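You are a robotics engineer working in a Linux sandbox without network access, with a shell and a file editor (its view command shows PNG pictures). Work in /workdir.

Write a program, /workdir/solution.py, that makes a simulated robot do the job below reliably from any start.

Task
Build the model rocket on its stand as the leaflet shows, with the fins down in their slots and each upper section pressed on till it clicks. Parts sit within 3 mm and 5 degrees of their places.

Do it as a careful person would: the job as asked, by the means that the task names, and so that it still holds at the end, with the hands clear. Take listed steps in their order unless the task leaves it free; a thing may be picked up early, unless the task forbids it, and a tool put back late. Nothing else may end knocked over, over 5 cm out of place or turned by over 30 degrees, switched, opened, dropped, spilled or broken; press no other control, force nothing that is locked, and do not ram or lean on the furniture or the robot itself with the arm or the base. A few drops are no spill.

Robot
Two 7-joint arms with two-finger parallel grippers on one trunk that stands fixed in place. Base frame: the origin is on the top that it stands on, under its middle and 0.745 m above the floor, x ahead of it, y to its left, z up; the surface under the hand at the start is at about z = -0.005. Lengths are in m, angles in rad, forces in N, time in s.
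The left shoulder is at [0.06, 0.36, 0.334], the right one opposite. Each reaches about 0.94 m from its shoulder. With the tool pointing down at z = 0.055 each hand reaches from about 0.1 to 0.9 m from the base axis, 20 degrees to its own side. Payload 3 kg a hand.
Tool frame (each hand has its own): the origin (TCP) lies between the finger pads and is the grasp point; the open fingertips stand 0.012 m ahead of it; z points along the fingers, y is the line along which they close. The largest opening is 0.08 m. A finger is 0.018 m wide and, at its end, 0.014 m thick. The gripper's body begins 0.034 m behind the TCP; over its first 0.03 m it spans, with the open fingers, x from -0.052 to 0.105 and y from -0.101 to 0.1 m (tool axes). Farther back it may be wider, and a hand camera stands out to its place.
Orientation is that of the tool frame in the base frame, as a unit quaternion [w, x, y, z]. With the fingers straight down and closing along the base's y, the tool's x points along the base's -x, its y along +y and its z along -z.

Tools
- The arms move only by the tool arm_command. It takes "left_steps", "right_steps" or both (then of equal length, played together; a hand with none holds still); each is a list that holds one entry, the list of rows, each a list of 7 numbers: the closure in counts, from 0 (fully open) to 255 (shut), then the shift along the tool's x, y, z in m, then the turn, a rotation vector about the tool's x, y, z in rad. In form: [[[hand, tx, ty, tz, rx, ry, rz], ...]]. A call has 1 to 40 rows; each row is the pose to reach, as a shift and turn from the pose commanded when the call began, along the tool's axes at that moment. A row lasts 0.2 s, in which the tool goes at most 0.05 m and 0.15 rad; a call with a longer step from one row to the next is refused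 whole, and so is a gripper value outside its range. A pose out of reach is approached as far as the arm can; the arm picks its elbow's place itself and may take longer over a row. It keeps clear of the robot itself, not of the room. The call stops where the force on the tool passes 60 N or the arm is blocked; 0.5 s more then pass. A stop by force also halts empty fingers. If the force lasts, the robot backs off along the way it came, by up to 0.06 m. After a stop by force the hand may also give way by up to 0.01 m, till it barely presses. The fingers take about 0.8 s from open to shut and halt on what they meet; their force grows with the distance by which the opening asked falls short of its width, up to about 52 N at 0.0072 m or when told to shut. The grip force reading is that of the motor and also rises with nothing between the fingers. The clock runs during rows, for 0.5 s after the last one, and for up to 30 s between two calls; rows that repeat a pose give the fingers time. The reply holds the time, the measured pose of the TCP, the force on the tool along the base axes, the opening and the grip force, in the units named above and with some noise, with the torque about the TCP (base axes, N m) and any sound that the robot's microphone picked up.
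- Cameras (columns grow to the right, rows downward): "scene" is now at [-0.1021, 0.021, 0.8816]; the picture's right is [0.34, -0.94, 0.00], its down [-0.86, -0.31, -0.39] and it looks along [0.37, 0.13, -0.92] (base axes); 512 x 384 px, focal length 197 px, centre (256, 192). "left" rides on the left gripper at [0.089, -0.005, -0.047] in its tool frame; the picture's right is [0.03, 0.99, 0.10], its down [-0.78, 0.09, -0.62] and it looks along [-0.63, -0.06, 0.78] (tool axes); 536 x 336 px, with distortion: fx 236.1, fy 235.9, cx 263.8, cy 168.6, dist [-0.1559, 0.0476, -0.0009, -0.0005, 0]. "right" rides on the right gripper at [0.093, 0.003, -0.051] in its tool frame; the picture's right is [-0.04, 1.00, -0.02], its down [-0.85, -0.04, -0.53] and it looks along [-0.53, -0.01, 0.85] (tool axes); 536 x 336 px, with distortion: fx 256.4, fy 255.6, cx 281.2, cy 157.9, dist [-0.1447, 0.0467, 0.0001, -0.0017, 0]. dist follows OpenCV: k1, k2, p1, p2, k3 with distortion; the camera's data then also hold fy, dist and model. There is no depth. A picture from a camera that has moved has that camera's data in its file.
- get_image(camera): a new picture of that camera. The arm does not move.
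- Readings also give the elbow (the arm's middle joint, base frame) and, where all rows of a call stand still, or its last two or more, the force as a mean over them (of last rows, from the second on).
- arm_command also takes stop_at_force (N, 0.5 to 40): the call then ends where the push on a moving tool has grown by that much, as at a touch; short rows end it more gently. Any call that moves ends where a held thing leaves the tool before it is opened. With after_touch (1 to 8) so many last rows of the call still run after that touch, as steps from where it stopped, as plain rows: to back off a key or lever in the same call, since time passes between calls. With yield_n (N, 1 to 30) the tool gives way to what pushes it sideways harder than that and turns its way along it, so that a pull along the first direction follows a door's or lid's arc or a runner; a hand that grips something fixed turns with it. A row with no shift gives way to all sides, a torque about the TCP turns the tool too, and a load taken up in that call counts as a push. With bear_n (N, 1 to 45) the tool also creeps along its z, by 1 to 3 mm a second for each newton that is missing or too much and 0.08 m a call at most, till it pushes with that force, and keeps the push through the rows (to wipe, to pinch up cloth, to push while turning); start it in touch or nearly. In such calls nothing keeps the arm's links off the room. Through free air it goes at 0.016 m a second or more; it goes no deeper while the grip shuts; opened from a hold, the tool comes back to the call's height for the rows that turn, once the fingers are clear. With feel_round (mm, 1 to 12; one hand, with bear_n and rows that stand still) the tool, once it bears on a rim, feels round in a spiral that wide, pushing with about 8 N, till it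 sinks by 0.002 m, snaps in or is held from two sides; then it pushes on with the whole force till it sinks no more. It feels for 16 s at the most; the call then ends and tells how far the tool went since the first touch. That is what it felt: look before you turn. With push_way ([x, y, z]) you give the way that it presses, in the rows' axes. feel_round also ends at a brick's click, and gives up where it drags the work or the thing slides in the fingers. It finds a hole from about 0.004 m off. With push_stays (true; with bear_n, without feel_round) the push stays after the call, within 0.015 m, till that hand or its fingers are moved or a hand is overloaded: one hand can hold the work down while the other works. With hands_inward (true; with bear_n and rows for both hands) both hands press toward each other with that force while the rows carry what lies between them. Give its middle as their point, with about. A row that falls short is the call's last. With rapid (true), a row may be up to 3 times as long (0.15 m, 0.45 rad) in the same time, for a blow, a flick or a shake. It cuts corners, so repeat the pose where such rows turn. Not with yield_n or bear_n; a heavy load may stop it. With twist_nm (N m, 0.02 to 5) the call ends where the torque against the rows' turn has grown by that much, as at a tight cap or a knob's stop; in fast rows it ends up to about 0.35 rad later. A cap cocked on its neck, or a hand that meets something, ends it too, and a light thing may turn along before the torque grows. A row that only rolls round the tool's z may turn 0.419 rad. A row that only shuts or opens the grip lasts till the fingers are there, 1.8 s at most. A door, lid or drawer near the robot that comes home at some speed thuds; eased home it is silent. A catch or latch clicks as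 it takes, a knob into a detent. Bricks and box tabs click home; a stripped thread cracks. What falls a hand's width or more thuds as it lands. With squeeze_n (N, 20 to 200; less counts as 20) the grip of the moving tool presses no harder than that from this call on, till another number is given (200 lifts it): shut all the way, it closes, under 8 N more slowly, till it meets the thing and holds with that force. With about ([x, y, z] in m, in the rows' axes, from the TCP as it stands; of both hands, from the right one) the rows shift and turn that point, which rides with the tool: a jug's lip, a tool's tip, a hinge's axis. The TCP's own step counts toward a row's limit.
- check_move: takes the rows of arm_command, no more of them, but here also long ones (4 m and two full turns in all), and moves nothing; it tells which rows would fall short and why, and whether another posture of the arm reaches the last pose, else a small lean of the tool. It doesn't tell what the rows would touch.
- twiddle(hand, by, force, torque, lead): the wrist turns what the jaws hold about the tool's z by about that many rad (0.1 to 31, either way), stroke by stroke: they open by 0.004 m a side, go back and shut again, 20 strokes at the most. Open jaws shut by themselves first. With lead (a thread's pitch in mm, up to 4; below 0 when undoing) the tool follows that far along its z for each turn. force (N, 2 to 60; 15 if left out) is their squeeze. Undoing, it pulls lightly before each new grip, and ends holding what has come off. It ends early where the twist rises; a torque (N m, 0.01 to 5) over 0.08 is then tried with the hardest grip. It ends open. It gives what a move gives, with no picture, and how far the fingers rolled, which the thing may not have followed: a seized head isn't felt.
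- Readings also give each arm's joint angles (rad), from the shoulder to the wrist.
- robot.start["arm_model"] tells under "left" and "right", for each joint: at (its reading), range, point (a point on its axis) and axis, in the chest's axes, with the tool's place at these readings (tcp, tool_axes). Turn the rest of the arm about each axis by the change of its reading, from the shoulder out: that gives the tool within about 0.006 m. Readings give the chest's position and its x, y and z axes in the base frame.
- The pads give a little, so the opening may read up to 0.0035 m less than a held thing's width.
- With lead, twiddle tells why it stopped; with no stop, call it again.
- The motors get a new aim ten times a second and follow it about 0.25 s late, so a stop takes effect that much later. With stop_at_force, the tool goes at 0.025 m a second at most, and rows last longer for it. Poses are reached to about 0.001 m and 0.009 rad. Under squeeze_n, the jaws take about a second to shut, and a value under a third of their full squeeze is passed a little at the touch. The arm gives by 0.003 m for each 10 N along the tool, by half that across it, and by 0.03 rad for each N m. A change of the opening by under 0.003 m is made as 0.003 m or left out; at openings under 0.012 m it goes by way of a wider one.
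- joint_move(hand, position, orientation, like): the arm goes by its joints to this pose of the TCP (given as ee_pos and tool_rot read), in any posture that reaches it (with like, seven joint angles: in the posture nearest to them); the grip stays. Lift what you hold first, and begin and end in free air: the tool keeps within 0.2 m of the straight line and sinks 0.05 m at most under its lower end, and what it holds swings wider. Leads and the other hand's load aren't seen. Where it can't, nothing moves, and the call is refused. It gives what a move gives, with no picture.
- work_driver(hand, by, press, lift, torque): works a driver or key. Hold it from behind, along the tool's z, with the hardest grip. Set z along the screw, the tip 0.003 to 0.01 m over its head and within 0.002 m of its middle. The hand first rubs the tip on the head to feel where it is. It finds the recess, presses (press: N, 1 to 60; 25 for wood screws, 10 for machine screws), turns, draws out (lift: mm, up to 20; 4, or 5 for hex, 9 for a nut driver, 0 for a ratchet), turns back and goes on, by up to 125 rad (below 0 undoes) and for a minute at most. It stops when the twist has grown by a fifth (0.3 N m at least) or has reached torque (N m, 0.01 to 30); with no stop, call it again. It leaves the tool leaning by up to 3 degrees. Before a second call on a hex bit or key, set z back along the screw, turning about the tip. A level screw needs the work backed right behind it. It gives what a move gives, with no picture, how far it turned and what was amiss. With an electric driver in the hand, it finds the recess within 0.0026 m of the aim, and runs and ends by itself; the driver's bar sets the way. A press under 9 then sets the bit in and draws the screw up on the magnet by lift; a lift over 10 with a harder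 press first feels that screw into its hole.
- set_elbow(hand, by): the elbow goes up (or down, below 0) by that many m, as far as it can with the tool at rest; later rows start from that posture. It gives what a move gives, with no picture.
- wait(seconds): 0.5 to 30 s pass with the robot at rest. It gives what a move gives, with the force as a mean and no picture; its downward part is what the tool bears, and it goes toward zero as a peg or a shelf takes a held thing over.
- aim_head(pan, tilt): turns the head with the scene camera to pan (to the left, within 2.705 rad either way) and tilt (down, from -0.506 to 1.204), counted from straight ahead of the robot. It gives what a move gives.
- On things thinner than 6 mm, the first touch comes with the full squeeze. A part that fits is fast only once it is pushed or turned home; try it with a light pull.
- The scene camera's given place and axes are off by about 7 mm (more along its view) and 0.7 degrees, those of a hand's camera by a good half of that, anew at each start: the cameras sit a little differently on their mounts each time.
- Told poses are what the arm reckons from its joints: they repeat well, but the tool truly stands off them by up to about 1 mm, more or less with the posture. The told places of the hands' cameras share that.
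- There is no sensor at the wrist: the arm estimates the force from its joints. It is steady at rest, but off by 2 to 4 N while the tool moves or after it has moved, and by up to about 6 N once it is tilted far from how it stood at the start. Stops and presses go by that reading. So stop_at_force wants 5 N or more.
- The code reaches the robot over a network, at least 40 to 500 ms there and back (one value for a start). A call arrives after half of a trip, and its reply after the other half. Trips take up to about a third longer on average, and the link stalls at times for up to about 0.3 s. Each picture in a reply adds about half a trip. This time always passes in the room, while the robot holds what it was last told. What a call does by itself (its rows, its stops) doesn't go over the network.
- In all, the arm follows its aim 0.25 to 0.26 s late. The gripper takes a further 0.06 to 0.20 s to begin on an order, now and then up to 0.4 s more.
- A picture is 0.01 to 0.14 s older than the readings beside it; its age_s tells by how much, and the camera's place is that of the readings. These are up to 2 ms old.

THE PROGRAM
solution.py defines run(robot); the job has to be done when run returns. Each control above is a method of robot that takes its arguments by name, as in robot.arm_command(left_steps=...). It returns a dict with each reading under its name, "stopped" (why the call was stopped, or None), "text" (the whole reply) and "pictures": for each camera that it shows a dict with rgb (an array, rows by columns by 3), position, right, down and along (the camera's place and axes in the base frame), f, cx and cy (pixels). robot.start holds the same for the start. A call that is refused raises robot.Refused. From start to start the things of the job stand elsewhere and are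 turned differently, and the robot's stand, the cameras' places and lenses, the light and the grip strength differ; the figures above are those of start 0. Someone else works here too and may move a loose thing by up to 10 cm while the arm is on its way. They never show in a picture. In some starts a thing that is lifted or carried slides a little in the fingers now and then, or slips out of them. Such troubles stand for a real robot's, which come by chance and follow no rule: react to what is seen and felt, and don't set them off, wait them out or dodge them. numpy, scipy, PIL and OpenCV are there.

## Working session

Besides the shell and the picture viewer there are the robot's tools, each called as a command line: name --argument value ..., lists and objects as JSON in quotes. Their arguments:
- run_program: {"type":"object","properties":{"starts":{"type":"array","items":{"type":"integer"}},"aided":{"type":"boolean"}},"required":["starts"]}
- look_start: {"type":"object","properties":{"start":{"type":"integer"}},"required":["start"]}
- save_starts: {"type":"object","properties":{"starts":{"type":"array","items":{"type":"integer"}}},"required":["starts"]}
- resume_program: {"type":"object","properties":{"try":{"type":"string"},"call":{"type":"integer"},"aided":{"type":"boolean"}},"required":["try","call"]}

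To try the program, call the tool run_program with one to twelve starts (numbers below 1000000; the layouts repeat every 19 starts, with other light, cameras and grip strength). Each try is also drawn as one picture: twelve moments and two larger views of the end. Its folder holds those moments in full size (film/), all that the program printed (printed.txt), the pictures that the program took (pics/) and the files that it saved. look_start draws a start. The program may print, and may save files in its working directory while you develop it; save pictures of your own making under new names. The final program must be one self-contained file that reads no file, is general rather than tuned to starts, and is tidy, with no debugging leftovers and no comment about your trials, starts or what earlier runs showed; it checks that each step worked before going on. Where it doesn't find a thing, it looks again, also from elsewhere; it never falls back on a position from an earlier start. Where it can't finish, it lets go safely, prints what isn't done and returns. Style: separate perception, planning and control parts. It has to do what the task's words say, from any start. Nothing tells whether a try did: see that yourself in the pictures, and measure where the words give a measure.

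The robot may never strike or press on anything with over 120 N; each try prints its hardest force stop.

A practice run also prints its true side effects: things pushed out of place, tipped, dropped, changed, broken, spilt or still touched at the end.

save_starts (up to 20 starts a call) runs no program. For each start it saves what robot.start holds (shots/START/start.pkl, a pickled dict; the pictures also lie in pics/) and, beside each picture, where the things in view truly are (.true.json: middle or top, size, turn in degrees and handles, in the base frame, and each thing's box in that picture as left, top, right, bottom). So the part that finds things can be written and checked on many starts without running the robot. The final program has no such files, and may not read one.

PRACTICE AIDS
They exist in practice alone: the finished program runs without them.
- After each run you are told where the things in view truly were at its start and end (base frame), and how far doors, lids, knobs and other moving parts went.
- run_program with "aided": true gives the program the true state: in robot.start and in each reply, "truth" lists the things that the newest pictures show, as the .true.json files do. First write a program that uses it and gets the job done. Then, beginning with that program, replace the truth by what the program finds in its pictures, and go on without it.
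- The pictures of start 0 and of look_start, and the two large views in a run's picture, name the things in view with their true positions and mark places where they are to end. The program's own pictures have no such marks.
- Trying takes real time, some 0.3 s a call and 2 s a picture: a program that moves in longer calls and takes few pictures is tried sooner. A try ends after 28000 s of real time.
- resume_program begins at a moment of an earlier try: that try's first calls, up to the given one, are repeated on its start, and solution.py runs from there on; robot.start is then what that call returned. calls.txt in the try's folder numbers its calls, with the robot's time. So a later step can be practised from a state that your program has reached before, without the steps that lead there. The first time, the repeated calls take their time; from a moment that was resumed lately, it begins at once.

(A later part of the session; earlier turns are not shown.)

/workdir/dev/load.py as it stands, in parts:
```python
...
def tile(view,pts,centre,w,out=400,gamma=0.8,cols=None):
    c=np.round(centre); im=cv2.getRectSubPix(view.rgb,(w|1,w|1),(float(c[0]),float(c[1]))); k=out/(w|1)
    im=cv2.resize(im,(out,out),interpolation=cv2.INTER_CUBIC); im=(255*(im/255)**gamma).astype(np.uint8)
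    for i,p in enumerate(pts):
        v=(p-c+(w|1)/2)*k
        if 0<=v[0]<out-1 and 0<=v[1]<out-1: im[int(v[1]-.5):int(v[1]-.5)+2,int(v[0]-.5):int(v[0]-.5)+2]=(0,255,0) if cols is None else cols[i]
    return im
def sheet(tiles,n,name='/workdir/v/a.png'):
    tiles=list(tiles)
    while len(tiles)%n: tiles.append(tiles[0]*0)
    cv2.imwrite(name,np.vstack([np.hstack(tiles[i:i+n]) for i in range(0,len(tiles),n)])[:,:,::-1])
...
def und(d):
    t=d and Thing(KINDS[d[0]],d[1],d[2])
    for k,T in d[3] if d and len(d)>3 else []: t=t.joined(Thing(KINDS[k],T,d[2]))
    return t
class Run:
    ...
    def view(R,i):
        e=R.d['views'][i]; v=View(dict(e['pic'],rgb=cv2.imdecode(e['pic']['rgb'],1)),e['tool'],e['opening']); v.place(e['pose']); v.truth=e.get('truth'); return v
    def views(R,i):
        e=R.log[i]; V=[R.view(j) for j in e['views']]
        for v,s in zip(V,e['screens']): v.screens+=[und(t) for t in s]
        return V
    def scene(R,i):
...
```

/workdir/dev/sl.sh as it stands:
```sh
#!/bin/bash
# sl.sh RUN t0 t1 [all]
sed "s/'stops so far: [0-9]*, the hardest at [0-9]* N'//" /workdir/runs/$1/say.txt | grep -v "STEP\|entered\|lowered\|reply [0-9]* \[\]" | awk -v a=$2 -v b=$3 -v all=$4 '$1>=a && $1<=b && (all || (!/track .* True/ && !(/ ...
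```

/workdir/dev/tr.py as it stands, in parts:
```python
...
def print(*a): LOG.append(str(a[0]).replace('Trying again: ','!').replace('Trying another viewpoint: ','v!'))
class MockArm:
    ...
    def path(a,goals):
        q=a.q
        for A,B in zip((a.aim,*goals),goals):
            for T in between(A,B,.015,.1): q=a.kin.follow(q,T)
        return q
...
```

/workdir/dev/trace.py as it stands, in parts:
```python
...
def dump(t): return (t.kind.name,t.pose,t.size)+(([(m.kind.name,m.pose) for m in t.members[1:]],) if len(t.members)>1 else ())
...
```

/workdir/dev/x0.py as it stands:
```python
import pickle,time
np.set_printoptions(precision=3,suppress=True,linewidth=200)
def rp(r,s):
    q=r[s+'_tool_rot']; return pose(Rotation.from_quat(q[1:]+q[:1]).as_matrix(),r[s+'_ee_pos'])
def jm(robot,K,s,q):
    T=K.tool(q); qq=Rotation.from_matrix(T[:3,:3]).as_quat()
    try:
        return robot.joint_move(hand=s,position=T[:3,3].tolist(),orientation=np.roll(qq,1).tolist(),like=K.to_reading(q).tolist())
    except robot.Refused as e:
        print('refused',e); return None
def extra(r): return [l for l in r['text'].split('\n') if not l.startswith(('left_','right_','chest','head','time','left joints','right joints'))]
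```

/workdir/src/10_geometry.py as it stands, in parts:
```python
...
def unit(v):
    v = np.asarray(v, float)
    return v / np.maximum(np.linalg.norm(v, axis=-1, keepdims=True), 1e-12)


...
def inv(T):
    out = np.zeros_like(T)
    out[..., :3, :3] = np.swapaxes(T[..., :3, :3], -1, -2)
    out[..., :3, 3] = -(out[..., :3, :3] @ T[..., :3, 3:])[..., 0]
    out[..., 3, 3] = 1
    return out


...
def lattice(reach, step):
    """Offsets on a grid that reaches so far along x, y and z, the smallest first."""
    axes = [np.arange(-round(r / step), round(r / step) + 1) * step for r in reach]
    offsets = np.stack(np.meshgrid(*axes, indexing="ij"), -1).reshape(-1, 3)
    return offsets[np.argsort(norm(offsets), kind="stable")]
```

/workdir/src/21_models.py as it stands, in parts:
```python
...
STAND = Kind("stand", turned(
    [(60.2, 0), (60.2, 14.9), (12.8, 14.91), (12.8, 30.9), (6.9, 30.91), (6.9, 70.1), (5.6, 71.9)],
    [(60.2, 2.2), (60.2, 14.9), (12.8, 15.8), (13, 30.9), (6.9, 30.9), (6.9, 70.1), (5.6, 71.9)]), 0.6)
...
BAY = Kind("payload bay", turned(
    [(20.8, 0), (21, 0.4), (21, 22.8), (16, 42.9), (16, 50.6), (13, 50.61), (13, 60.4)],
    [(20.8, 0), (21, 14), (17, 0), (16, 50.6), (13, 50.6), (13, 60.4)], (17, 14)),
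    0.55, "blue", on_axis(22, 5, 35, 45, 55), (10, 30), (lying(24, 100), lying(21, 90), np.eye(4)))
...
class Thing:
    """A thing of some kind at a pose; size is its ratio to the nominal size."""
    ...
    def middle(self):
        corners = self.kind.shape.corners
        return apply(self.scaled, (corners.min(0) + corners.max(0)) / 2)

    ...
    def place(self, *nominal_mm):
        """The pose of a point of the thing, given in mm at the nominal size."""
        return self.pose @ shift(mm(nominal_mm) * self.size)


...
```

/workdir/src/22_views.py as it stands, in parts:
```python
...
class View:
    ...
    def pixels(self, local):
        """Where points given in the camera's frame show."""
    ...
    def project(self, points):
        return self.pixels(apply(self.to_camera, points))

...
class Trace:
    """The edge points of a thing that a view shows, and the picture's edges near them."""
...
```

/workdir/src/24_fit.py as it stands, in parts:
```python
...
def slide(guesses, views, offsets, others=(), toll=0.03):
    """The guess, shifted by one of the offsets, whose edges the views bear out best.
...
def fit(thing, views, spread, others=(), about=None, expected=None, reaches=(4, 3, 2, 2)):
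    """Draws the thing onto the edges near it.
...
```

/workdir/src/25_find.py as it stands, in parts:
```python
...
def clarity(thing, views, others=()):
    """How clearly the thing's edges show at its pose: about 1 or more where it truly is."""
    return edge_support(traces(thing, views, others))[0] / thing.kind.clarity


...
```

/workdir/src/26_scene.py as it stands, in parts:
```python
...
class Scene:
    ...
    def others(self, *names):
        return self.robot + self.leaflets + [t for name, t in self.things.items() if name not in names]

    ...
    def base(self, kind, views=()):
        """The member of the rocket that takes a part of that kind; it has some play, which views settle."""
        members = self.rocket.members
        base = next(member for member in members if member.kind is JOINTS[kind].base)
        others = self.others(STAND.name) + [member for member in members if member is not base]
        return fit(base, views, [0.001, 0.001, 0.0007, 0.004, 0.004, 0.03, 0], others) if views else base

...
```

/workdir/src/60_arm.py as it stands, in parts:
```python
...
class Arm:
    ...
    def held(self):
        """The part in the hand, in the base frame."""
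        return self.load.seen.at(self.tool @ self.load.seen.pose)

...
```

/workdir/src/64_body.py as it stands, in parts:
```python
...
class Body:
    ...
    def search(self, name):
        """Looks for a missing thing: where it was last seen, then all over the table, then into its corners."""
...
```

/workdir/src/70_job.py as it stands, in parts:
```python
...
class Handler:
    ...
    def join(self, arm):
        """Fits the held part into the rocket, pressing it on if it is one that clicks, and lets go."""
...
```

```bash
cd /workdir && W=170 dev/sl.sh 036_start72 425 711 all | head -90
```

```text
 426.9 in_hand 54 body tube  [-0.1, 0.2, 1.1] [-0.0, -0.1, 0.1] clar 1.15 w 0.0437
 433.1 in_hand 55 body tube  [-0.1, 0.2, 1.1] [-0.0, -0.2, 0.1] clar 1.23 w 0.0437
 433.1 track 56 stand False [0.2, 0.1, -3.7] [-0.1, 0.2, -0.0] clar 0.00 pts [0]
 438.7 in_hand 57 body tube  [-0.7, 0.1, 1.3] [-0.0, -0.6, 0.1] clar 1.28 w 0.0437
 438.7 track 58 stand False [0.0, 0.0, 0.0] [0.0, 0.0, 0.0] clar 0.16 pts [0, 26]
 441.2 >>> Looking again: stand is not where it was.
 446.9 in_hand 59 body tube  [-0.1, 0.2, 1.2] [-0.0, -0.2, 0.1] clar 1.17 w 0.0437
 446.9 survey 60 1 {'stand': [0.122, -0.118, 0.044]} missing []
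 450.9 in_hand 61 body tube  [-0.1, 0.2, 1.1] [-0.0, -0.1, 0.2] clar 1.11 w 0.0437
 455.8 in_hand 62 body tube  [-0.1, 0.2, 1.1] [-0.0, -0.2, 0.1] clar 1.17 w 0.0437
 455.8 track 63 stand False [0.1, 0.1, -3.2] [-0.1, 0.1, -0.0] clar 0.00 pts [0]
 458.8 in_hand 64 body tube  [-0.3, 0.2, 1.3] [-0.0, -0.5, 0.2] clar 1.28 w 0.0437
 458.8 track 65 stand True [-1.1, -0.4, 0.3] [-0.0, -0.0, 0.6] clar 0.56 pts [0, 24]
 465.1    stop {'speed': 0.01, 'stop_at_force': 8} [0.0, 0.4, 11.2] [ 0.2 -1.4  0.3]
 467.9    stop {'speed': 0.006, 'stop_at_force': 20} [0.0, 0.7, 11.5] [ 0.1 -2.6  1.2]
 471.2    stop {'speed': 0.006, 'stop_at_force': 32} [-0.4, 0.7, 15.6] [ 0.7 -1.6  2.6]
 473.9    reply 365 ['heard: snap']
 475.0    stop {'speed': 0.006, 'stop_at_force': 40} [-0.4, -0.3, 17.2] [ 1.6 -1.9  0. ]
 489.1 track 66 stand True [-1.1, -0.4, 1.7] [0.0, -0.0, -0.4] clar 1.40 pts [213]
 489.1 on_rocket 67 body tube ('like 1.32', [0.1, 0.7, 3.6])
 489.1 --- reach call 378 payload bay right lean -65 hold 0.0 cost 0.2 
 498.4 track 68 payload bay True [0.1, -0.3, 0.2] [-0.3, 0.3, -0.3] clar 1.45 pts [303]
 501.9 track 69 payload bay True [0.0, 0.0, 0.1] [-0.1, 0.1, 0.0] clar 1.48 pts [303, 288]
 509.7 in_hand 70 payload bay  [0.2, -0.1, -0.2] [0.0, 0.2, -0.0] clar 1.32 w 0.0441
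 518.7 in_hand 71 payload bay  [0.7, -0.0, -0.8] [-0.0, 1.7, 0.0] clar 1.26 w 0.0441
 523.3 in_hand 72 payload bay  [0.8, -0.0, -0.9] [0.0, 1.3, -0.0] clar 1.13 w 0.0441
 523.3 track 73 stand True [-0.2, -0.5, -1.9] [-0.0, 0.0, -0.0] clar 0.70 pts [70]
 526.2 in_hand 74 payload bay  [0.4, 0.2, -0.4] [-0.0, 0.1, 0.1] clar 0.99 w 0.0441
 526.2 track 75 stand True [0.0, -0.2, 0.0] [-0.1, -0.0, 0.0] clar 0.71 pts [70, 76]
 531.5 in_hand 76 payload bay  [0.4, 0.1, -0.4] [-0.0, 0.2, 0.0] clar 1.12 w 0.0441
 531.5 track 77 stand True [0.5, 0.6, -0.0] [0.1, 0.0, 0.0] clar 0.80 pts [70]
 531.5   peck [-0.3, 0.1, 1.3] seen [-0.8, -0.3, 1.4] miss [-0.7, -0.5, 0.0]
 537.2 in_hand 78 payload bay  [0.4, 0.1, -0.4] [-0.0, 0.2, 0.0] clar 1.15 w 0.0441
 537.2 track 79 stand True [-0.7, -1.2, 0.7] [0.0, 0.0, -0.0] clar 0.83 pts [70]
 537.2   peck [-0.3, -1.6, 2.4] seen [0.4, -0.3, 1.7] miss [-1.9, 0.6, 0.0]
 543.3 in_hand 80 payload bay  [0.4, 0.1, -0.5] [-0.0, 0.2, 0.1] clar 1.20 w 0.0441
 543.3 track 81 stand True [-0.1, 0.5, -0.5] [-0.1, -0.0, 0.0] clar 0.74 pts [77]
 543.3   peck [-0.9, -0.9, 1.8] seen [-0.7, -1.6, 2.2] miss [-1.0, 0.4, 0.0]
 549.0 in_hand 82 payload bay  [0.4, 0.1, 0.1] [-0.0, -0.0, 0.0] clar 0.92 w 0.0441
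 549.0 track 83 stand True [0.3, -0.1, -0.0] [-0.1, -0.1, 0.0] clar 0.75 pts [77]
 549.0   peck [-2.0, -3.1, 2.4] seen [-2.7, -3.5, 2.3] miss [1.9, 0.3, 0.0]
 554.7 in_hand 84 payload bay  [0.4, 0.1, -0.3] [-0.0, 0.0, 0.0] clar 1.20 w 0.0441
 554.7 track 85 stand True [-0.1, 0.1, 0.2] [-0.0, 0.0, 0.0] clar 0.78 pts [77]
 554.7   peck [-2.2, -2.8, 2.4] seen [-1.8, -2.4, 2.0] miss [0.7, 0.1, 0.0]
 560.5 in_hand 86 payload bay  [0.1, 0.0, -0.3] [-0.0, 0.2, 0.0] clar 1.16 w 0.0441
 560.5 track 87 stand True [0.7, 1.1, -0.4] [0.0, 0.1, 0.0] clar 0.77 pts [77]
 560.5   peck [-3.2, -0.4, 2.1] seen [-4.0, -1.5, 3.2] miss [0.1, -2.2, 0.0]
 566.2 in_hand 88 payload bay  [0.3, 0.1, -0.5] [-0.0, 0.1, 0.0] clar 1.23 w 0.0441
 566.2 track 89 stand True [-0.6, -1.2, 0.6] [0.1, 0.0, 0.0] clar 0.81 pts [77]
 566.2   peck [-1.3, -4.7, 3.2] seen [0.1, -2.9, 2.3] miss [-0.3, 1.8, 0.0]
 572.1 in_hand 90 payload bay  [0.4, 0.1, -0.4] [-0.0, 0.2, 0.0] clar 1.00 w 0.0441
 572.1 track 91 stand True [-0.1, 0.3, -0.2] [-0.1, -0.0, 0.0] clar 0.80 pts [77]
 572.1   peck [-2.5, -2.0, 2.1] seen [-3.0, -2.9, 2.0] miss [1.7, -0.6, 0.0]
 577.8 in_hand 92 payload bay  [0.4, 0.1, -0.5] [-0.0, 0.3, 0.0] clar 1.12 w 0.0441
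 577.8 track 93 stand True [0.2, 0.0, 0.1] [-0.0, 0.0, 0.0] clar 0.78 pts [77]
 577.8   peck [-2.4, 0.8, 2.2] seen [-2.3, 0.8, 2.2] miss [-2.0, -2.2, 0.0]
 583.6 in_hand 94 payload bay  [0.2, 0.1, -0.5] [-0.0, 0.1, 0.0] clar 1.25 w 0.0441
 583.6 track 95 stand True [-0.2, -0.4, -0.1] [0.1, 0.1, -0.0] clar 0.78 pts [77]
 583.6   peck [-1.1, -4.3, 2.1] seen [-0.7, -3.7, 2.3] miss [0.6, 2.1, 0.0]
 589.1 in_hand 96 payload bay  [0.0, 0.0, -0.2] [-0.0, 0.1, 0.0] clar 1.02 w 0.0441
 589.1 track 97 stand True [0.8, 1.4, -0.5] [-0.1, -0.1, 0.1] clar 0.74 pts [77]
 589.1   peck [-4.4, -2.2, 2.4] seen [-5.6, -4.1, 3.3] miss [3.0, -2.2, 0.0]
 594.8 in_hand 98 payload bay  [-0.1, 0.3, -0.5] [-0.1, 0.1, 0.1] clar 1.23 w 0.0441
 594.8 track 99 stand True [0.7, -0.0, -0.1] [0.1, 0.1, 0.0] clar 0.78 pts [78]
 594.8   peck [1.6, -3.1, 3.0] seen [0.9, -2.9, 3.3] miss [-2.4, 2.5, 0.0]
 600.4 in_hand 100 payload bay  [0.1, 0.1, -0.9] [-0.0, 0.3, 0.0] clar 1.07 w 0.0441
 600.4 track 101 stand True [-0.0, 0.1, -0.0] [-0.0, -0.1, 0.0] clar 0.73 pts [76]
 600.4   peck [-3.3, -5.6, 3.5] seen [-3.0, -5.3, 3.6] miss [2.4, 1.2, 0.0]
 606.5 in_hand 102 payload bay  [0.2, 0.1, -0.7] [-0.0, 0.3, 0.0] clar 1.16 w 0.0441
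 606.5 track 103 stand True [0.1, -0.0, 0.1] [0.0, 0.0, 0.0] clar 0.83 pts [70]
 606.5   peck [-0.1, -0.0, 1.1] seen [-0.3, -0.0, 0.8] miss [-0.7, -0.0, 0.0]
 613.1    stop {'speed': 0.01, 'stop_at_force': 8} [-0.1, -0.1, 13.3] [ 0.8 -2.7  2.7]
 615.4    stop {'speed': 0.01, 'stop_at_force': 10} [0.0, -0.0, 13.0] [ 1.6 -2.1  5.4]
 617.8    stop {'speed': 0.01, 'stop_at_force': 12} [0.0, -0.1, 12.9] [ 0.4 -2.4  5.9]
 620.8    stop {'speed': 0.006, 'stop_at_force': 20} [-0.1, -0.1, 11.6] [ 0.5 -3.   7. ]
 623.3    reply 503 ['heard: snap']
 624.4    stop {'speed': 0.006, 'stop_at_force': 32} [0.1, -0.0, 14.0] [ 0.7 -2.9 -0.8]
 632.3 track 104 stand True [-0.3, -0.3, 1.9] [0.1, -0.1, -0.2] clar 1.35 pts [214]
 632.3 on_rocket 105 payload bay ('like 1.56', [0.1, 0.3, 2.3])
 632.3 --- reach call 510 nose cone right lean -92 hold 0.6 cost 1.6 
 637.8 track 106 nose cone True [1.0, 0.6, 0.8] [0.2, -0.1, 0.0] clar 1.10 pts [238]
 641.2 track 107 nose cone True [0.2, 0.0, -0.0] [0.1, -0.0, -0.1] clar 1.08 pts [238, 226]
 648.4 in_hand 108 nose cone  [0.5, -0.0, 0.5] [0.0, 0.0, -0.0] clar 1.18 w 0.0331
 655.2 in_hand 109 nose cone  [0.4, -0.1, 0.6] [0.0, -0.2, -0.0] clar 1.13 w 0.0331
 659.9 in_hand 110 nose cone  [0.8, -0.0, 0.4] [-0.0, -0.2, -0.0] clar 0.97 w 0.0331
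 659.9 track 111 stand False [0.2, 0.2, -1.8] [-0.1, 0.1, -0.0] clar 0.23 pts [31]
 665.0 in_hand 112 nose cone SLID [1.8, -0.1, 0.0] [0.0, -0.6, -0.0] clar 1.02 w 0.0331
 665.0 track 113 stand False [0.0, 0.0, 0.0] [0.0, 0.0, 0.0] clar 0.31 pts [31, 48]
 667.2 >>> Looking again: stand is not where it was.
 674.3 in_hand 114 nose cone  [-1.0, 0.1, 0.3] [-0.0, 0.0, 0.0] clar 1.17 w 0.0331
```

```bash
cd /workdir && W=200 dev/sl.sh 036_start76 85 200 all | head -50; W=170 dev/sl.sh 036_start72 125 215 all
```

```text
  89.1 track 3 fin can True [-0.5, 0.2, 2.0] [0.1, 0.3, 0.9] clar 1.21 pts [546]
  92.5 track 4 fin can True [0.0, -0.0, -0.1] [-0.0, 0.1, -0.0] clar 1.21 pts [546, 545]
  99.5 >>> Trying again: fin can has slipped out of the fingers.
 100.3    reply 65 ['stopped (right hand): the held thing left the tool; the commanded pose is now the measured one']
 100.3 >>> Trying another viewpoint: the right arm was stopped on its way.
 113.5 track 5 stand True [-0.4, -0.4, 0.2] [-0.1, 0.2, -0.0] clar 1.06 pts [220, 401, 399]
 113.5 track 6 nose cone True [-0.3, 1.0, -0.6] [-0.0, -0.0, 0.3] clar 1.18 pts [192, 125, 125]
 113.5 track 7 payload bay True [-0.7, 0.5, 0.5] [-0.1, 0.0, 0.3] clar 1.40 pts [164, 286, 263]
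 113.5 survey 8 3 {'fin can': [0.36, 0.261, 0.014]} missing []
 113.5 --- reach call 76 fin can right lean 80 hold 5.7 cost 10.9 
 152.0 track 9 fin can True [0.4, 0.1, 0.7] [-33.0, -7.6, -0.0] clar 1.02 pts [551]
 155.5 track 10 fin can True [0.0, 0.1, -0.0] [-0.1, -0.0, -0.0] clar 1.02 pts [551, 524]
 162.7 in_hand 11 fin can  [0.3, -0.1, -0.5] [0.0, -0.2, -0.0] clar 0.78 w 0.039
 170.6 in_hand 12 fin can  [-1.5, 0.0, -1.3] [-0.0, -0.7, -0.0] clar 0.82 w 0.039
 173.8 in_hand 13 fin can  [-1.5, 0.0, -1.4] [-0.0, -0.8, -0.0] clar 0.85 w 0.039
 173.8 track 14 stand False [-0.0, -0.1, -0.2] [0.1, -0.1, -0.0] clar 0.00 pts [0]
 176.6 in_hand 15 fin can  [-1.5, 0.0, -1.5] [-0.0, -0.9, -0.0] clar 0.85 w 0.039
 176.6 track 16 stand False [0.0, 0.0, 0.0] [0.0, 0.0, 0.0] clar 0.00 pts [0, 0]
 178.8 >>> Looking again: stand is not where it was.
 184.6 in_hand 17 fin can SLID [-1.7, -0.1, -3.7] [0.0, -3.2, -0.0] clar 0.79 w 0.039
 184.6 survey 18 1 {'stand': [0.243, 0.085, 0.029]} missing []
 184.6 >>> Trying again: fin can cannot be brought there as it is held.
 184.6 --- put_down call 111
 189.9 in_hand 19 fin can SLID [1.9, -0.0, -4.3] [0.0, -7.0, 0.0] clar 0.83 w 0.039
 193.7 in_hand 20 fin can  [0.0, -0.0, 0.0] [-0.0, 0.1, 0.0] clar 0.81 w 0.039
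 199.8    stop {'speed': 0.008, 'stop_at_force': 5} [0.3, 0.9, 7.6] [0.8 1.4 1.8]
 125.8 in_hand 6 fin can  [0.0, 0.0, 0.4] [-0.0, -0.2, 0.0] clar 1.00 w 0.0439
 129.3 in_hand 7 fin can  [0.0, 0.0, 0.4] [-0.0, -0.2, 0.0] clar 1.00 w 0.0439
 129.3 track 8 stand True [0.6, -0.1, -0.2] [0.4, -0.2, 0.0] clar 1.08 pts [235]
 132.4 in_hand 9 fin can  [0.0, 0.0, 0.3] [-0.0, -0.2, 0.0] clar 1.04 w 0.0439
 132.4 track 10 stand True [0.0, -0.1, -0.0] [0.0, -0.1, 0.0] clar 1.04 pts [233, 218]
 142.0    stop {'speed': 0.01, 'stop_at_force': 8} [-0.3, 1.4, 11.7] [-3.4  5.3  2.3]
 144.3    stop {'speed': 0.01, 'stop_at_force': 10} [-0.3, 1.4, 11.7] [-3.3  5.8  2.8]
 146.7    stop {'speed': 0.01, 'stop_at_force': 12} [-0.3, 1.4, 11.7] [-2.6  5.6  2.3]
 156.7 track 11 stand True [0.0, 0.1, -0.3] [-0.0, 0.1, 0.0] clar 1.21 pts [147]
 156.7 on_rocket 12 fin can ('like 1.23', [-0.3, 0.3, 4.8])
 156.7 --- push_home call 112
 156.7 --- reach call 112 fin can left lean -0 hold -12.0 cost -11.7 
 168.1 track 13 fin can True [1.5, -2.0, 0.7] [0.3, 0.2, 0.1] clar 1.30 pts [515]
 171.6 track 14 fin can True [-0.1, 0.1, -0.7] [0.1, 0.2, -0.0] clar 1.27 pts [515, 530]
 176.3    stop {'speed': 0.01, 'stop_at_force': 12} [0.5, -0.2, 50.9] [0.8 0.6 2.1]
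 189.4 track 15 stand True [-0.3, -0.7, 1.7] [0.0, 0.0, -0.0] clar 1.13 pts [147]
 189.4 on_rocket 16 fin can ('like 1.24', [0.9, -0.1, 2.6])
 189.4 --- push_home call 132
 189.4 --- reach call 132 fin can left lean -0 hold -12.0 cost -11.7 
 196.6 track 17 fin can True [1.5, 1.3, 1.1] [-0.0, -0.3, -0.9] clar 1.21 pts [516]
 200.1 track 18 fin can True [-0.1, 0.1, -0.5] [0.1, -0.2, -0.1] clar 1.19 pts [517, 531]
 204.8    stop {'speed': 0.01, 'stop_at_force': 12} [0.0, -0.5, 50.2] [0.5 1.4 1.2]
 211.8 track 19 stand True [0.5, 1.2, 0.5] [-0.1, 0.1, -0.0] clar 1.21 pts [147]
 211.8 on_rocket 20 fin can ('like 1.30', [0.5, 0.7, 2.3])
 211.8 --- reach call 148 fin 1 left lean 8 hold 0.0 cost 0.6 
```

```bash
cd /workdir && export OMP_NUM_THREADS=1 OPENBLAS_NUM_THREADS=1; grep -E "gauge|entered|lowered" runs/036_start72/say.txt; cat > /tmp/a.py <<'EOF'
exec(open('/workdir/dev/load.py').read())
R=Run('036_start72'); T=[]
for i in (75,77,85,103):
    S=R.scene(i); V=R.views(i); v=V[-1]; S.things['stand']=und(R.log[i]['after']); b=S.base(BAY,V); held=v.screens[-1]
    p=np.vstack([Trace(v,b,[]).pixels[::2]]); v2=R.view(R.log[i]['views'][-1]); q=Trace(v2,held,[]).pixels[::2]
    T.append(tile(v,np.vstack([p,q]),v.project(b.place(0,0,90)[:3,3]),200,600,.8,[(0,255,0)]*len(p)+[(255,255,0)]*len(q)))
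    print(i,b.middle.round(4),held.middle.round(4),[(t['name'],t['centre'],t.get('size')) for t in v.truth if t['name'] in('body tube','payload bay')],unit(b.place(0,0,97)[:3,3]-v.eye).round(2))
sheet(T,2)
EOF
python3 /tmp/a.py
```

```text
  98.2 gauge [-0.007  1.062] -> -0.0060 1.0449 [ 0.119 -0.121  0.032]
 136.5   entered [1.2, -0.1, -6.0]
 146.7   lowered [-0.3, 1.3, 3.7]
 253.9   entered [-0.4, -0.1, -6.7]
 261.2   lowered [0.0, -0.5, -0.3]
 309.6   entered [0.6, 0.7, -6.4]
 316.9   lowered [-0.3, 0.1, -0.7]
 370.5   entered [-0.6, -0.1, -6.7]
 377.8   lowered [-0.1, -0.2, -0.7]
 462.6   entered [-0.0, -0.3, -6.3]
 465.1   lowered [-0.3, 0.5, 3.2]
 610.8   entered [-0.9, 0.2, -6.4]
 617.8   lowered [0.6, 0.9, 4.9]
 690.1   entered [-0.1, -0.4, -6.1]
 692.4   lowered [-0.6, 0.3, 2.8]
75 [ 0.119 -0.12   0.126] [ 0.12  -0.12   0.214] [('body tube', [0.12, -0.12, 0.129], [0.045, 0.045, 0.104]), ('payload bay', [0.117, -0.122, 0.216], [0.045, 0.045, 0.065])] [-0.54 -0.7   0.46]
77 [ 0.12  -0.119  0.126] [ 0.119 -0.12   0.21 ] [('body tube', [0.119, -0.12, 0.129], [0.045, 0.045, 0.104]), ('payload bay', [0.117, -0.122, 0.212], [0.045, 0.045, 0.065])] [-0.53 -0.7   0.48]
85 [ 0.119 -0.12   0.127] [ 0.117 -0.122  0.211] [('body tube', [0.12, -0.12, 0.129], [0.045, 0.045, 0.104]), ('payload bay', [0.115, -0.125, 0.213], [0.045, 0.045, 0.065])] [-0.53 -0.7   0.48]
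103 [ 0.121 -0.119  0.126] [ 0.12  -0.119  0.209] [('body tube', [0.12, -0.12, 0.129], [0.045, 0.045, 0.104]), ('payload bay', [0.118, -0.122, 0.211], [0.045, 0.045, 0.065])] [-0.53 -0.7   0.48]
```

View /workdir/v/a.png

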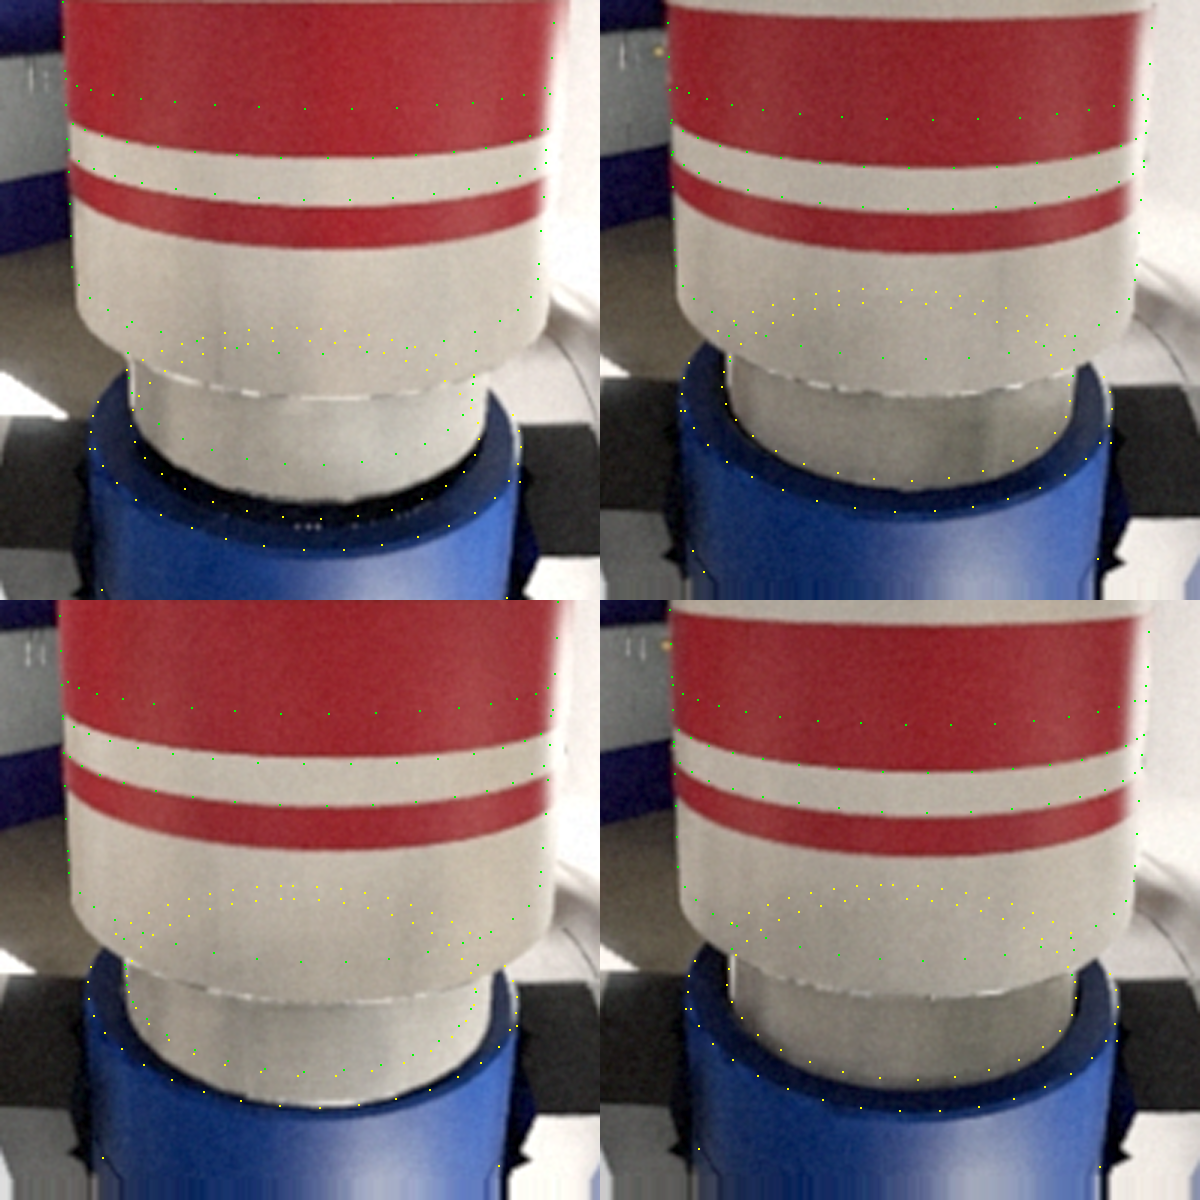

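```bash
cd /workdir && export OMP_NUM_THREADS=1 OPENBLAS_NUM_THREADS=1; cat > dev/ts.py <<'EOF'
# size gauge against the truth, and the gripper's widths
exec(open('/workdir/dev/load.py').read())
import re
X=[]
for name in sorted(os.listdir('runs')):
    if name[:3]>='019' and os.path.exists(f'runs/{name}/log.pkl'):
        R=Run(name); S={}
        for v in R.d['views']:
            for t in v.get('truth') or []: S.setdefault(t['name'],t)
        say=open(f'runs/{name}/say.txt').read(); m=re.search(r'gauge \[\s*(\S+)\s+(\S+)\s*\] -> (\S+) (\S+)',say)
        if not S or not m: continue
        g=re.search(r'grip (\d+)',open(f'runs/{name}/printed.txt').read())
        w={k:re.search(r'in_hand \d+ '+k+r' .* w (\S+)',say) for k in ('fin can','fin ','body tube','payload bay','nose cone')}
        true=(S['rocket stand']['size'][0]+S['rocket stand']['size'][2]+max(S['body tube']['size'])+max(S['fin can']['size'])+max(S['payload bay']['size'])+max(S['nose cone']['size']))
        X.append((name,true,float(m[2]),float(m[4]),float(m[3])-S['rocket stand']['foot_top_z'][0],int(g[1]) if g else 0,[float(x[1]) if x else 0 for x in w.values()]))
pickle.dump(X,open('/tmp/sz.pkl','wb'))
EOF
python3 dev/ts.py; cat > /tmp/a.py <<'EOF'
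import pickle,numpy as np
X=pickle.load(open('/tmp/sz.pkl','rb')); k=np.median([x[1]/x[3] for x in X]); print(k,len(X))
for x in X[-48:]:
    s=x[1]/k; print('%-12s true %.3f survey %+.3f gauge %+.3f dz %+.1f grip %2d'%(x[0],s,x[2]-s,x[3]-s,x[4]*1000,x[5]),' '.join('%+.1f'%(w*1000-n*s) for w,n in zip(x[6],(42,4.1,42,42,32))))
print(np.std([x[2]-x[1]/k for x in X]),np.std([x[3]-x[1]/k for x in X]))
EOF
python3 /tmp/a.py
```

```text
0.47713926174496646 53
020_start26  true 1.033 survey +0.007 gauge +0.001 dz +0.6 grip  0 -0.5 -0.6 -0.8 -0.8 -1.0
020_start27  true 0.991 survey +0.006 gauge -0.003 dz +1.6 grip  0 -0.6 -1.0 -0.6 -8.1 -1.3
021_start28  true 0.943 survey +0.004 gauge -0.001 dz +0.6 grip  0 -0.1 -1.0 -39.6 -39.6 -30.2
021_start29  true 0.981 survey +0.007 gauge +0.004 dz -0.1 grip  0 -0.3 -0.4 -0.9 -41.2 -31.4
021_start31  true 1.021 survey +0.001 gauge +0.004 dz +0.0 grip  0 -0.3 +0.0 -0.9 -9.3 -1.1
021_start33  true 1.054 survey +0.004 gauge +0.006 dz -0.1 grip  0 -0.1 -0.7 -1.3 -0.7 -0.9
022_start34  true 1.063 survey +0.002 gauge -0.013 dz +0.6 grip  0 -0.7 -0.8 -1.4 -0.8 -34.0
022_start35  true 0.996 survey -0.003 gauge +0.002 dz +0.6 grip  0 -0.1 -0.6 -0.1 -0.8 -0.3
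022_start36  true 0.964 survey -0.013 gauge -0.002 dz +0.0 grip  0 -0.2 -0.6 -0.5 -1.0 -2.6
022_start50  true 1.021 survey +0.012 gauge +0.004 dz -0.2 grip  0 -0.3 -0.2 -1.0 -1.0 -1.0
024_start40  true 0.954 survey +0.001 gauge +0.001 dz +0.4 grip  0 +0.0 -1.0 -0.2 -0.8 -1.1
024_start44  true 0.983 survey +0.019 gauge +0.002 dz +1.0 grip  0 +0.0 -0.5 -0.3 -7.8 -0.7
024_start49  true 0.972 survey -0.004 gauge +0.003 dz +0.9 grip  0 -0.0 -0.7 -0.9 -0.6 -1.1
024_start51  true 1.016 survey +0.002 gauge +0.000 dz +1.2 grip  0 -0.5 -1.2 -1.3 -0.9 -1.0
025_start52  true 1.054 survey +0.006 gauge -0.014 dz +1.7 grip  0 -1.1 -1.1 -1.1 -0.7 -0.9
025_start55  true 0.964 survey -0.005 gauge -0.001 dz -0.1 grip  0 -0.5 -0.8 -1.1 -1.4 -1.4
025_start58  true 1.046 survey +0.003 gauge -0.002 dz +0.3 grip  0 -0.6 -0.7 -0.6 -43.9 -33.5
025_start75  true 1.044 survey -0.012 gauge +0.002 dz +0.1 grip  0 -0.6 -0.8 -0.9 -0.9 -1.2
027_start48  true 0.981 survey +0.001 gauge -0.005 dz +0.6 grip 63 -0.3 -0.7 -0.9 -1.3 -1.0
027_start53  true 1.063 survey -0.005 gauge -0.017 dz +2.1 grip 67 -1.0 -1.2 -1.0 -1.0 -1.2
027_start58  true 1.046 survey +0.002 gauge -0.002 dz +0.4 grip 28 -0.2 -0.7 -0.8 -0.4 -1.0
027_start69  true 1.021 survey -0.013 gauge -0.007 dz +1.1 grip 53 -0.2 -0.8 -1.0 -1.1 -1.0
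028_start38  true 0.952 survey -0.005 gauge -0.013 dz +0.8 grip 25 -0.8 -0.4 -0.5 -0.5 -3.1
028_start41  true 1.046 survey +0.002 gauge -0.002 dz +1.5 grip 22 -0.1 -0.6 -0.6 -0.9 -0.4
028_start42  true 1.012 survey +0.009 gauge +0.003 dz +0.6 grip 60 +0.3 -0.6 -1.1 -0.9 -1.2
028_start43  true 0.979 survey +0.004 gauge -0.005 dz +1.0 grip 37 -0.6 -0.7 -1.1 -0.8 -0.9
029_start45  true 1.033 survey +0.005 gauge -0.001 dz +0.5 grip 37 -0.8 -0.4 -0.8 -0.5 -0.9
029_start46  true 0.991 survey +0.005 gauge -0.003 dz +0.7 grip 45 -0.6 -0.9 -0.6 -0.8 -1.1
029_start47  true 0.943 survey +0.007 gauge +0.000 dz +0.8 grip 67 -0.7 -1.0 -1.0 -39.6 -30.2
029_start54  true 0.996 survey +0.011 gauge +0.002 dz +1.1 grip 45 +0.2 -0.9 -0.4 -0.8 -0.7
030_start47  true 0.943 survey +0.006 gauge +0.004 dz +0.1 grip 67 -0.5 -0.1 -1.0 -1.0 -0.9
030_start57  true 0.952 survey +0.009 gauge +0.005 dz -0.2 grip 47 -1.0 -0.7 -0.9 -0.9 -0.9
030_start59  true 0.954 survey +0.000 gauge -0.001 dz +0.5 grip 66 -0.7 -1.1 -40.1 -40.1 -30.5
030_start66  true 0.943 survey +0.009 gauge +0.005 dz +1.5 grip 69 -0.5 -0.8 -1.1 -1.1 -1.2
031_start59  true 0.954 survey +0.001 gauge +0.002 dz -0.1 grip 66 -1.3 -1.1 -0.3 -1.1 -1.3
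031_start68  true 0.972 survey -0.000 gauge +0.002 dz +0.7 grip 29 -0.1 -0.4 -0.6 -0.5 -0.9
031_start70  true 1.016 survey -0.002 gauge -0.000 dz +1.2 grip 65 +0.0 -1.1 -1.3 -1.0 -0.8
031_start77  true 1.046 survey +0.007 gauge -0.002 dz +1.0 grip 38 -0.2 -0.9 -0.9 -0.6 -1.2
033_start60  true 1.046 survey +0.003 gauge +0.001 dz +0.2 grip 64 +0.2 -1.1 -1.0 -1.3 -1.1
033_start62  true 0.979 survey -0.002 gauge -0.022 dz +1.0 grip 48 -0.8 -0.2 -1.1 -0.8 -1.2
035_start64  true 1.033 survey +0.004 gauge +0.000 dz +0.6 grip 35 +0.1 -0.6 -0.6 -0.6 -3.7
035_start65  true 0.991 survey +0.003 gauge -0.000 dz +0.3 grip 40 -0.2 -0.9 -0.9 -0.6 -0.7
035_start67  true 0.981 survey +0.001 gauge -0.000 dz -0.1 grip 41 -0.4 -0.4 -1.0 -1.2 -0.6
035_start71  true 1.054 survey +0.013 gauge +0.001 dz +1.8 grip 25 +0.0 -0.7 -1.1 -0.7 -0.9
036_start72  true 1.063 survey -0.001 gauge -0.018 dz +1.0 grip 33 -0.7 -0.7 -0.9 -0.5 -0.9
036_start73  true 0.996 survey -0.038 gauge -0.002 dz +0.9 grip 54 -0.7 -0.5 -0.7 -0.3 -1.1
036_start74  true 0.964 survey -0.012 gauge +0.002 dz +0.7 grip 64 -0.5 -0.8 -1.3 -1.3 -3.0
036_start76  true 0.952 survey +0.006 gauge -0.004 dz -0.4 grip 42 -1.0 -0.9 -0.7 -0.9 -3.2
0.009935844955074371 0.006357941381537637
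```

```bash
cd /workdir && export OMP_NUM_THREADS=1 OPENBLAS_NUM_THREADS=1; cat > /tmp/a.py <<'EOF'
exec(open('/workdir/dev/load.py').read())
X={x[0]:x[1]/.47714 for x in pickle.load(open('/tmp/sz.pkl','rb'))}; T=[]
for name in ('036_start72','033_start62','028_start38','027_start53','025_start52','027_start69','036_start73','036_start74'):
    R=Run(name); i=[i for i,e in enumerate(R.log) if e['what']=='gauge'][0]; V=R.views(i); S=R.scene(i); b=S.rocket; a=und(R.log[i]['after']); o=S.others('stand')
    print(name,'true %.3f before %.3f after %.3f'%(X[name],b.size,a.size),[(inv(V[0].tool)@v.tool)[:3,3].round(2).tolist() for v in V[1:]],unit(a.middle-V[0].eye).round(2),'clar %.2f'%clarity(a,V,o))
    out=[]
    for s in X[name]+np.arange(-3,4)*.008:
        t=slide([Thing(STAND,b.pose,s)],V,lattice([.006]*3,.001),o); t=fit(t,V,[.003,.003,.003,0,0,0,0],o); u=fit(t,V,[.003,.003,.003,0,0,0,0.02],o); out.append('%.2f>%+.3f'%(clarity(t,V,o),u.size-X[name]))
    print('    ',*out)
    if len(T)<9: T+=[tile(v,Trace(v,a,o).pixels[::2],v.project(a.middle),220,440) for v in (V*3)[:3]]
sheet(T,3)
EOF
python3 /tmp/a.py
```

```text
036_start72 true 1.063 before 1.062 after 1.045 [[-0.0, 0.09, 0.0], [0.08, -0.0, -0.0]] [ 0.31  0.   -0.95] clar 1.15
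     1.15>-0.018 1.14>-0.018 1.13>-0.018 1.11>-0.017 1.08>-0.017 1.04>-0.017 1.00>-0.017
033_start62 true 0.979 before 0.977 after 0.957 [[-0.08, -0.0, 0.0]] [ 0.31  0.   -0.95] clar 1.08
     1.08>-0.022 1.06>-0.021 1.05>-0.021 1.02>-0.021 1.00>-0.020 0.98>-0.019 0.94>-0.012
028_start38 true 0.952 before 0.947 after 0.939 [[0.0, 0.09, 0.0], [0.0, -0.09, 0.0]] [ 0.27  0.16 -0.95] clar 1.00
     0.99>-0.014 1.00>-0.013 1.00>-0.012 0.98>-0.009 0.95>-0.006 0.90>-0.004 0.83>-0.002
027_start53 true 1.063 before 1.058 after 1.045 [[-0.0, 0.09, -0.0], [0.08, 0.0, -0.0]] [ 0.31 -0.   -0.95] clar 0.75
     0.75>-0.018 0.74>-0.017 0.73>-0.017 0.70>-0.016 0.67>-0.016 0.64>-0.016 0.59>-0.015
025_start52 true 1.054 before 1.060 after 1.040 [[-0.0, 0.09, -0.0], [-0.0, -0.09, -0.0]] [ 0.15  0.28 -0.95] clar 0.76
     0.76>-0.015 0.76>-0.014 0.75>-0.013 0.73>-0.012 0.71>-0.011 0.68>-0.009 0.65>-0.008
027_start69 true 1.021 before 1.008 after 1.014 [[-0.0, 0.09, -0.0], [-0.0, -0.09, -0.0]] [ 0.16  0.28 -0.95] clar 1.12
     1.08>-0.007 1.11>-0.007 1.12>-0.007 1.11>-0.006 1.08>-0.003 1.03>-0.000 0.96>+0.000
036_start73 true 0.996 before 0.958 after 0.993 [[-0.0, 0.09, 0.0], [0.0, -0.09, 0.0]] [ 0.15  0.27 -0.95] clar 1.03
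     1.00>-0.005 1.02>-0.004 1.03>-0.002 1.02>-0.002 1.00>-0.001 0.96>-0.001 0.91>-0.001
036_start74 true 0.964 before 0.952 after 0.966 [[0.0, 0.09, -0.0], [-0.0, -0.09, -0.0]] [ 0.    0.32 -0.95] clar 1.20
     1.12>-0.004 1.17>-0.003 1.19>-0.001 1.20>+0.002 1.17>+0.002 1.11>+0.003 1.03>+0.003
```

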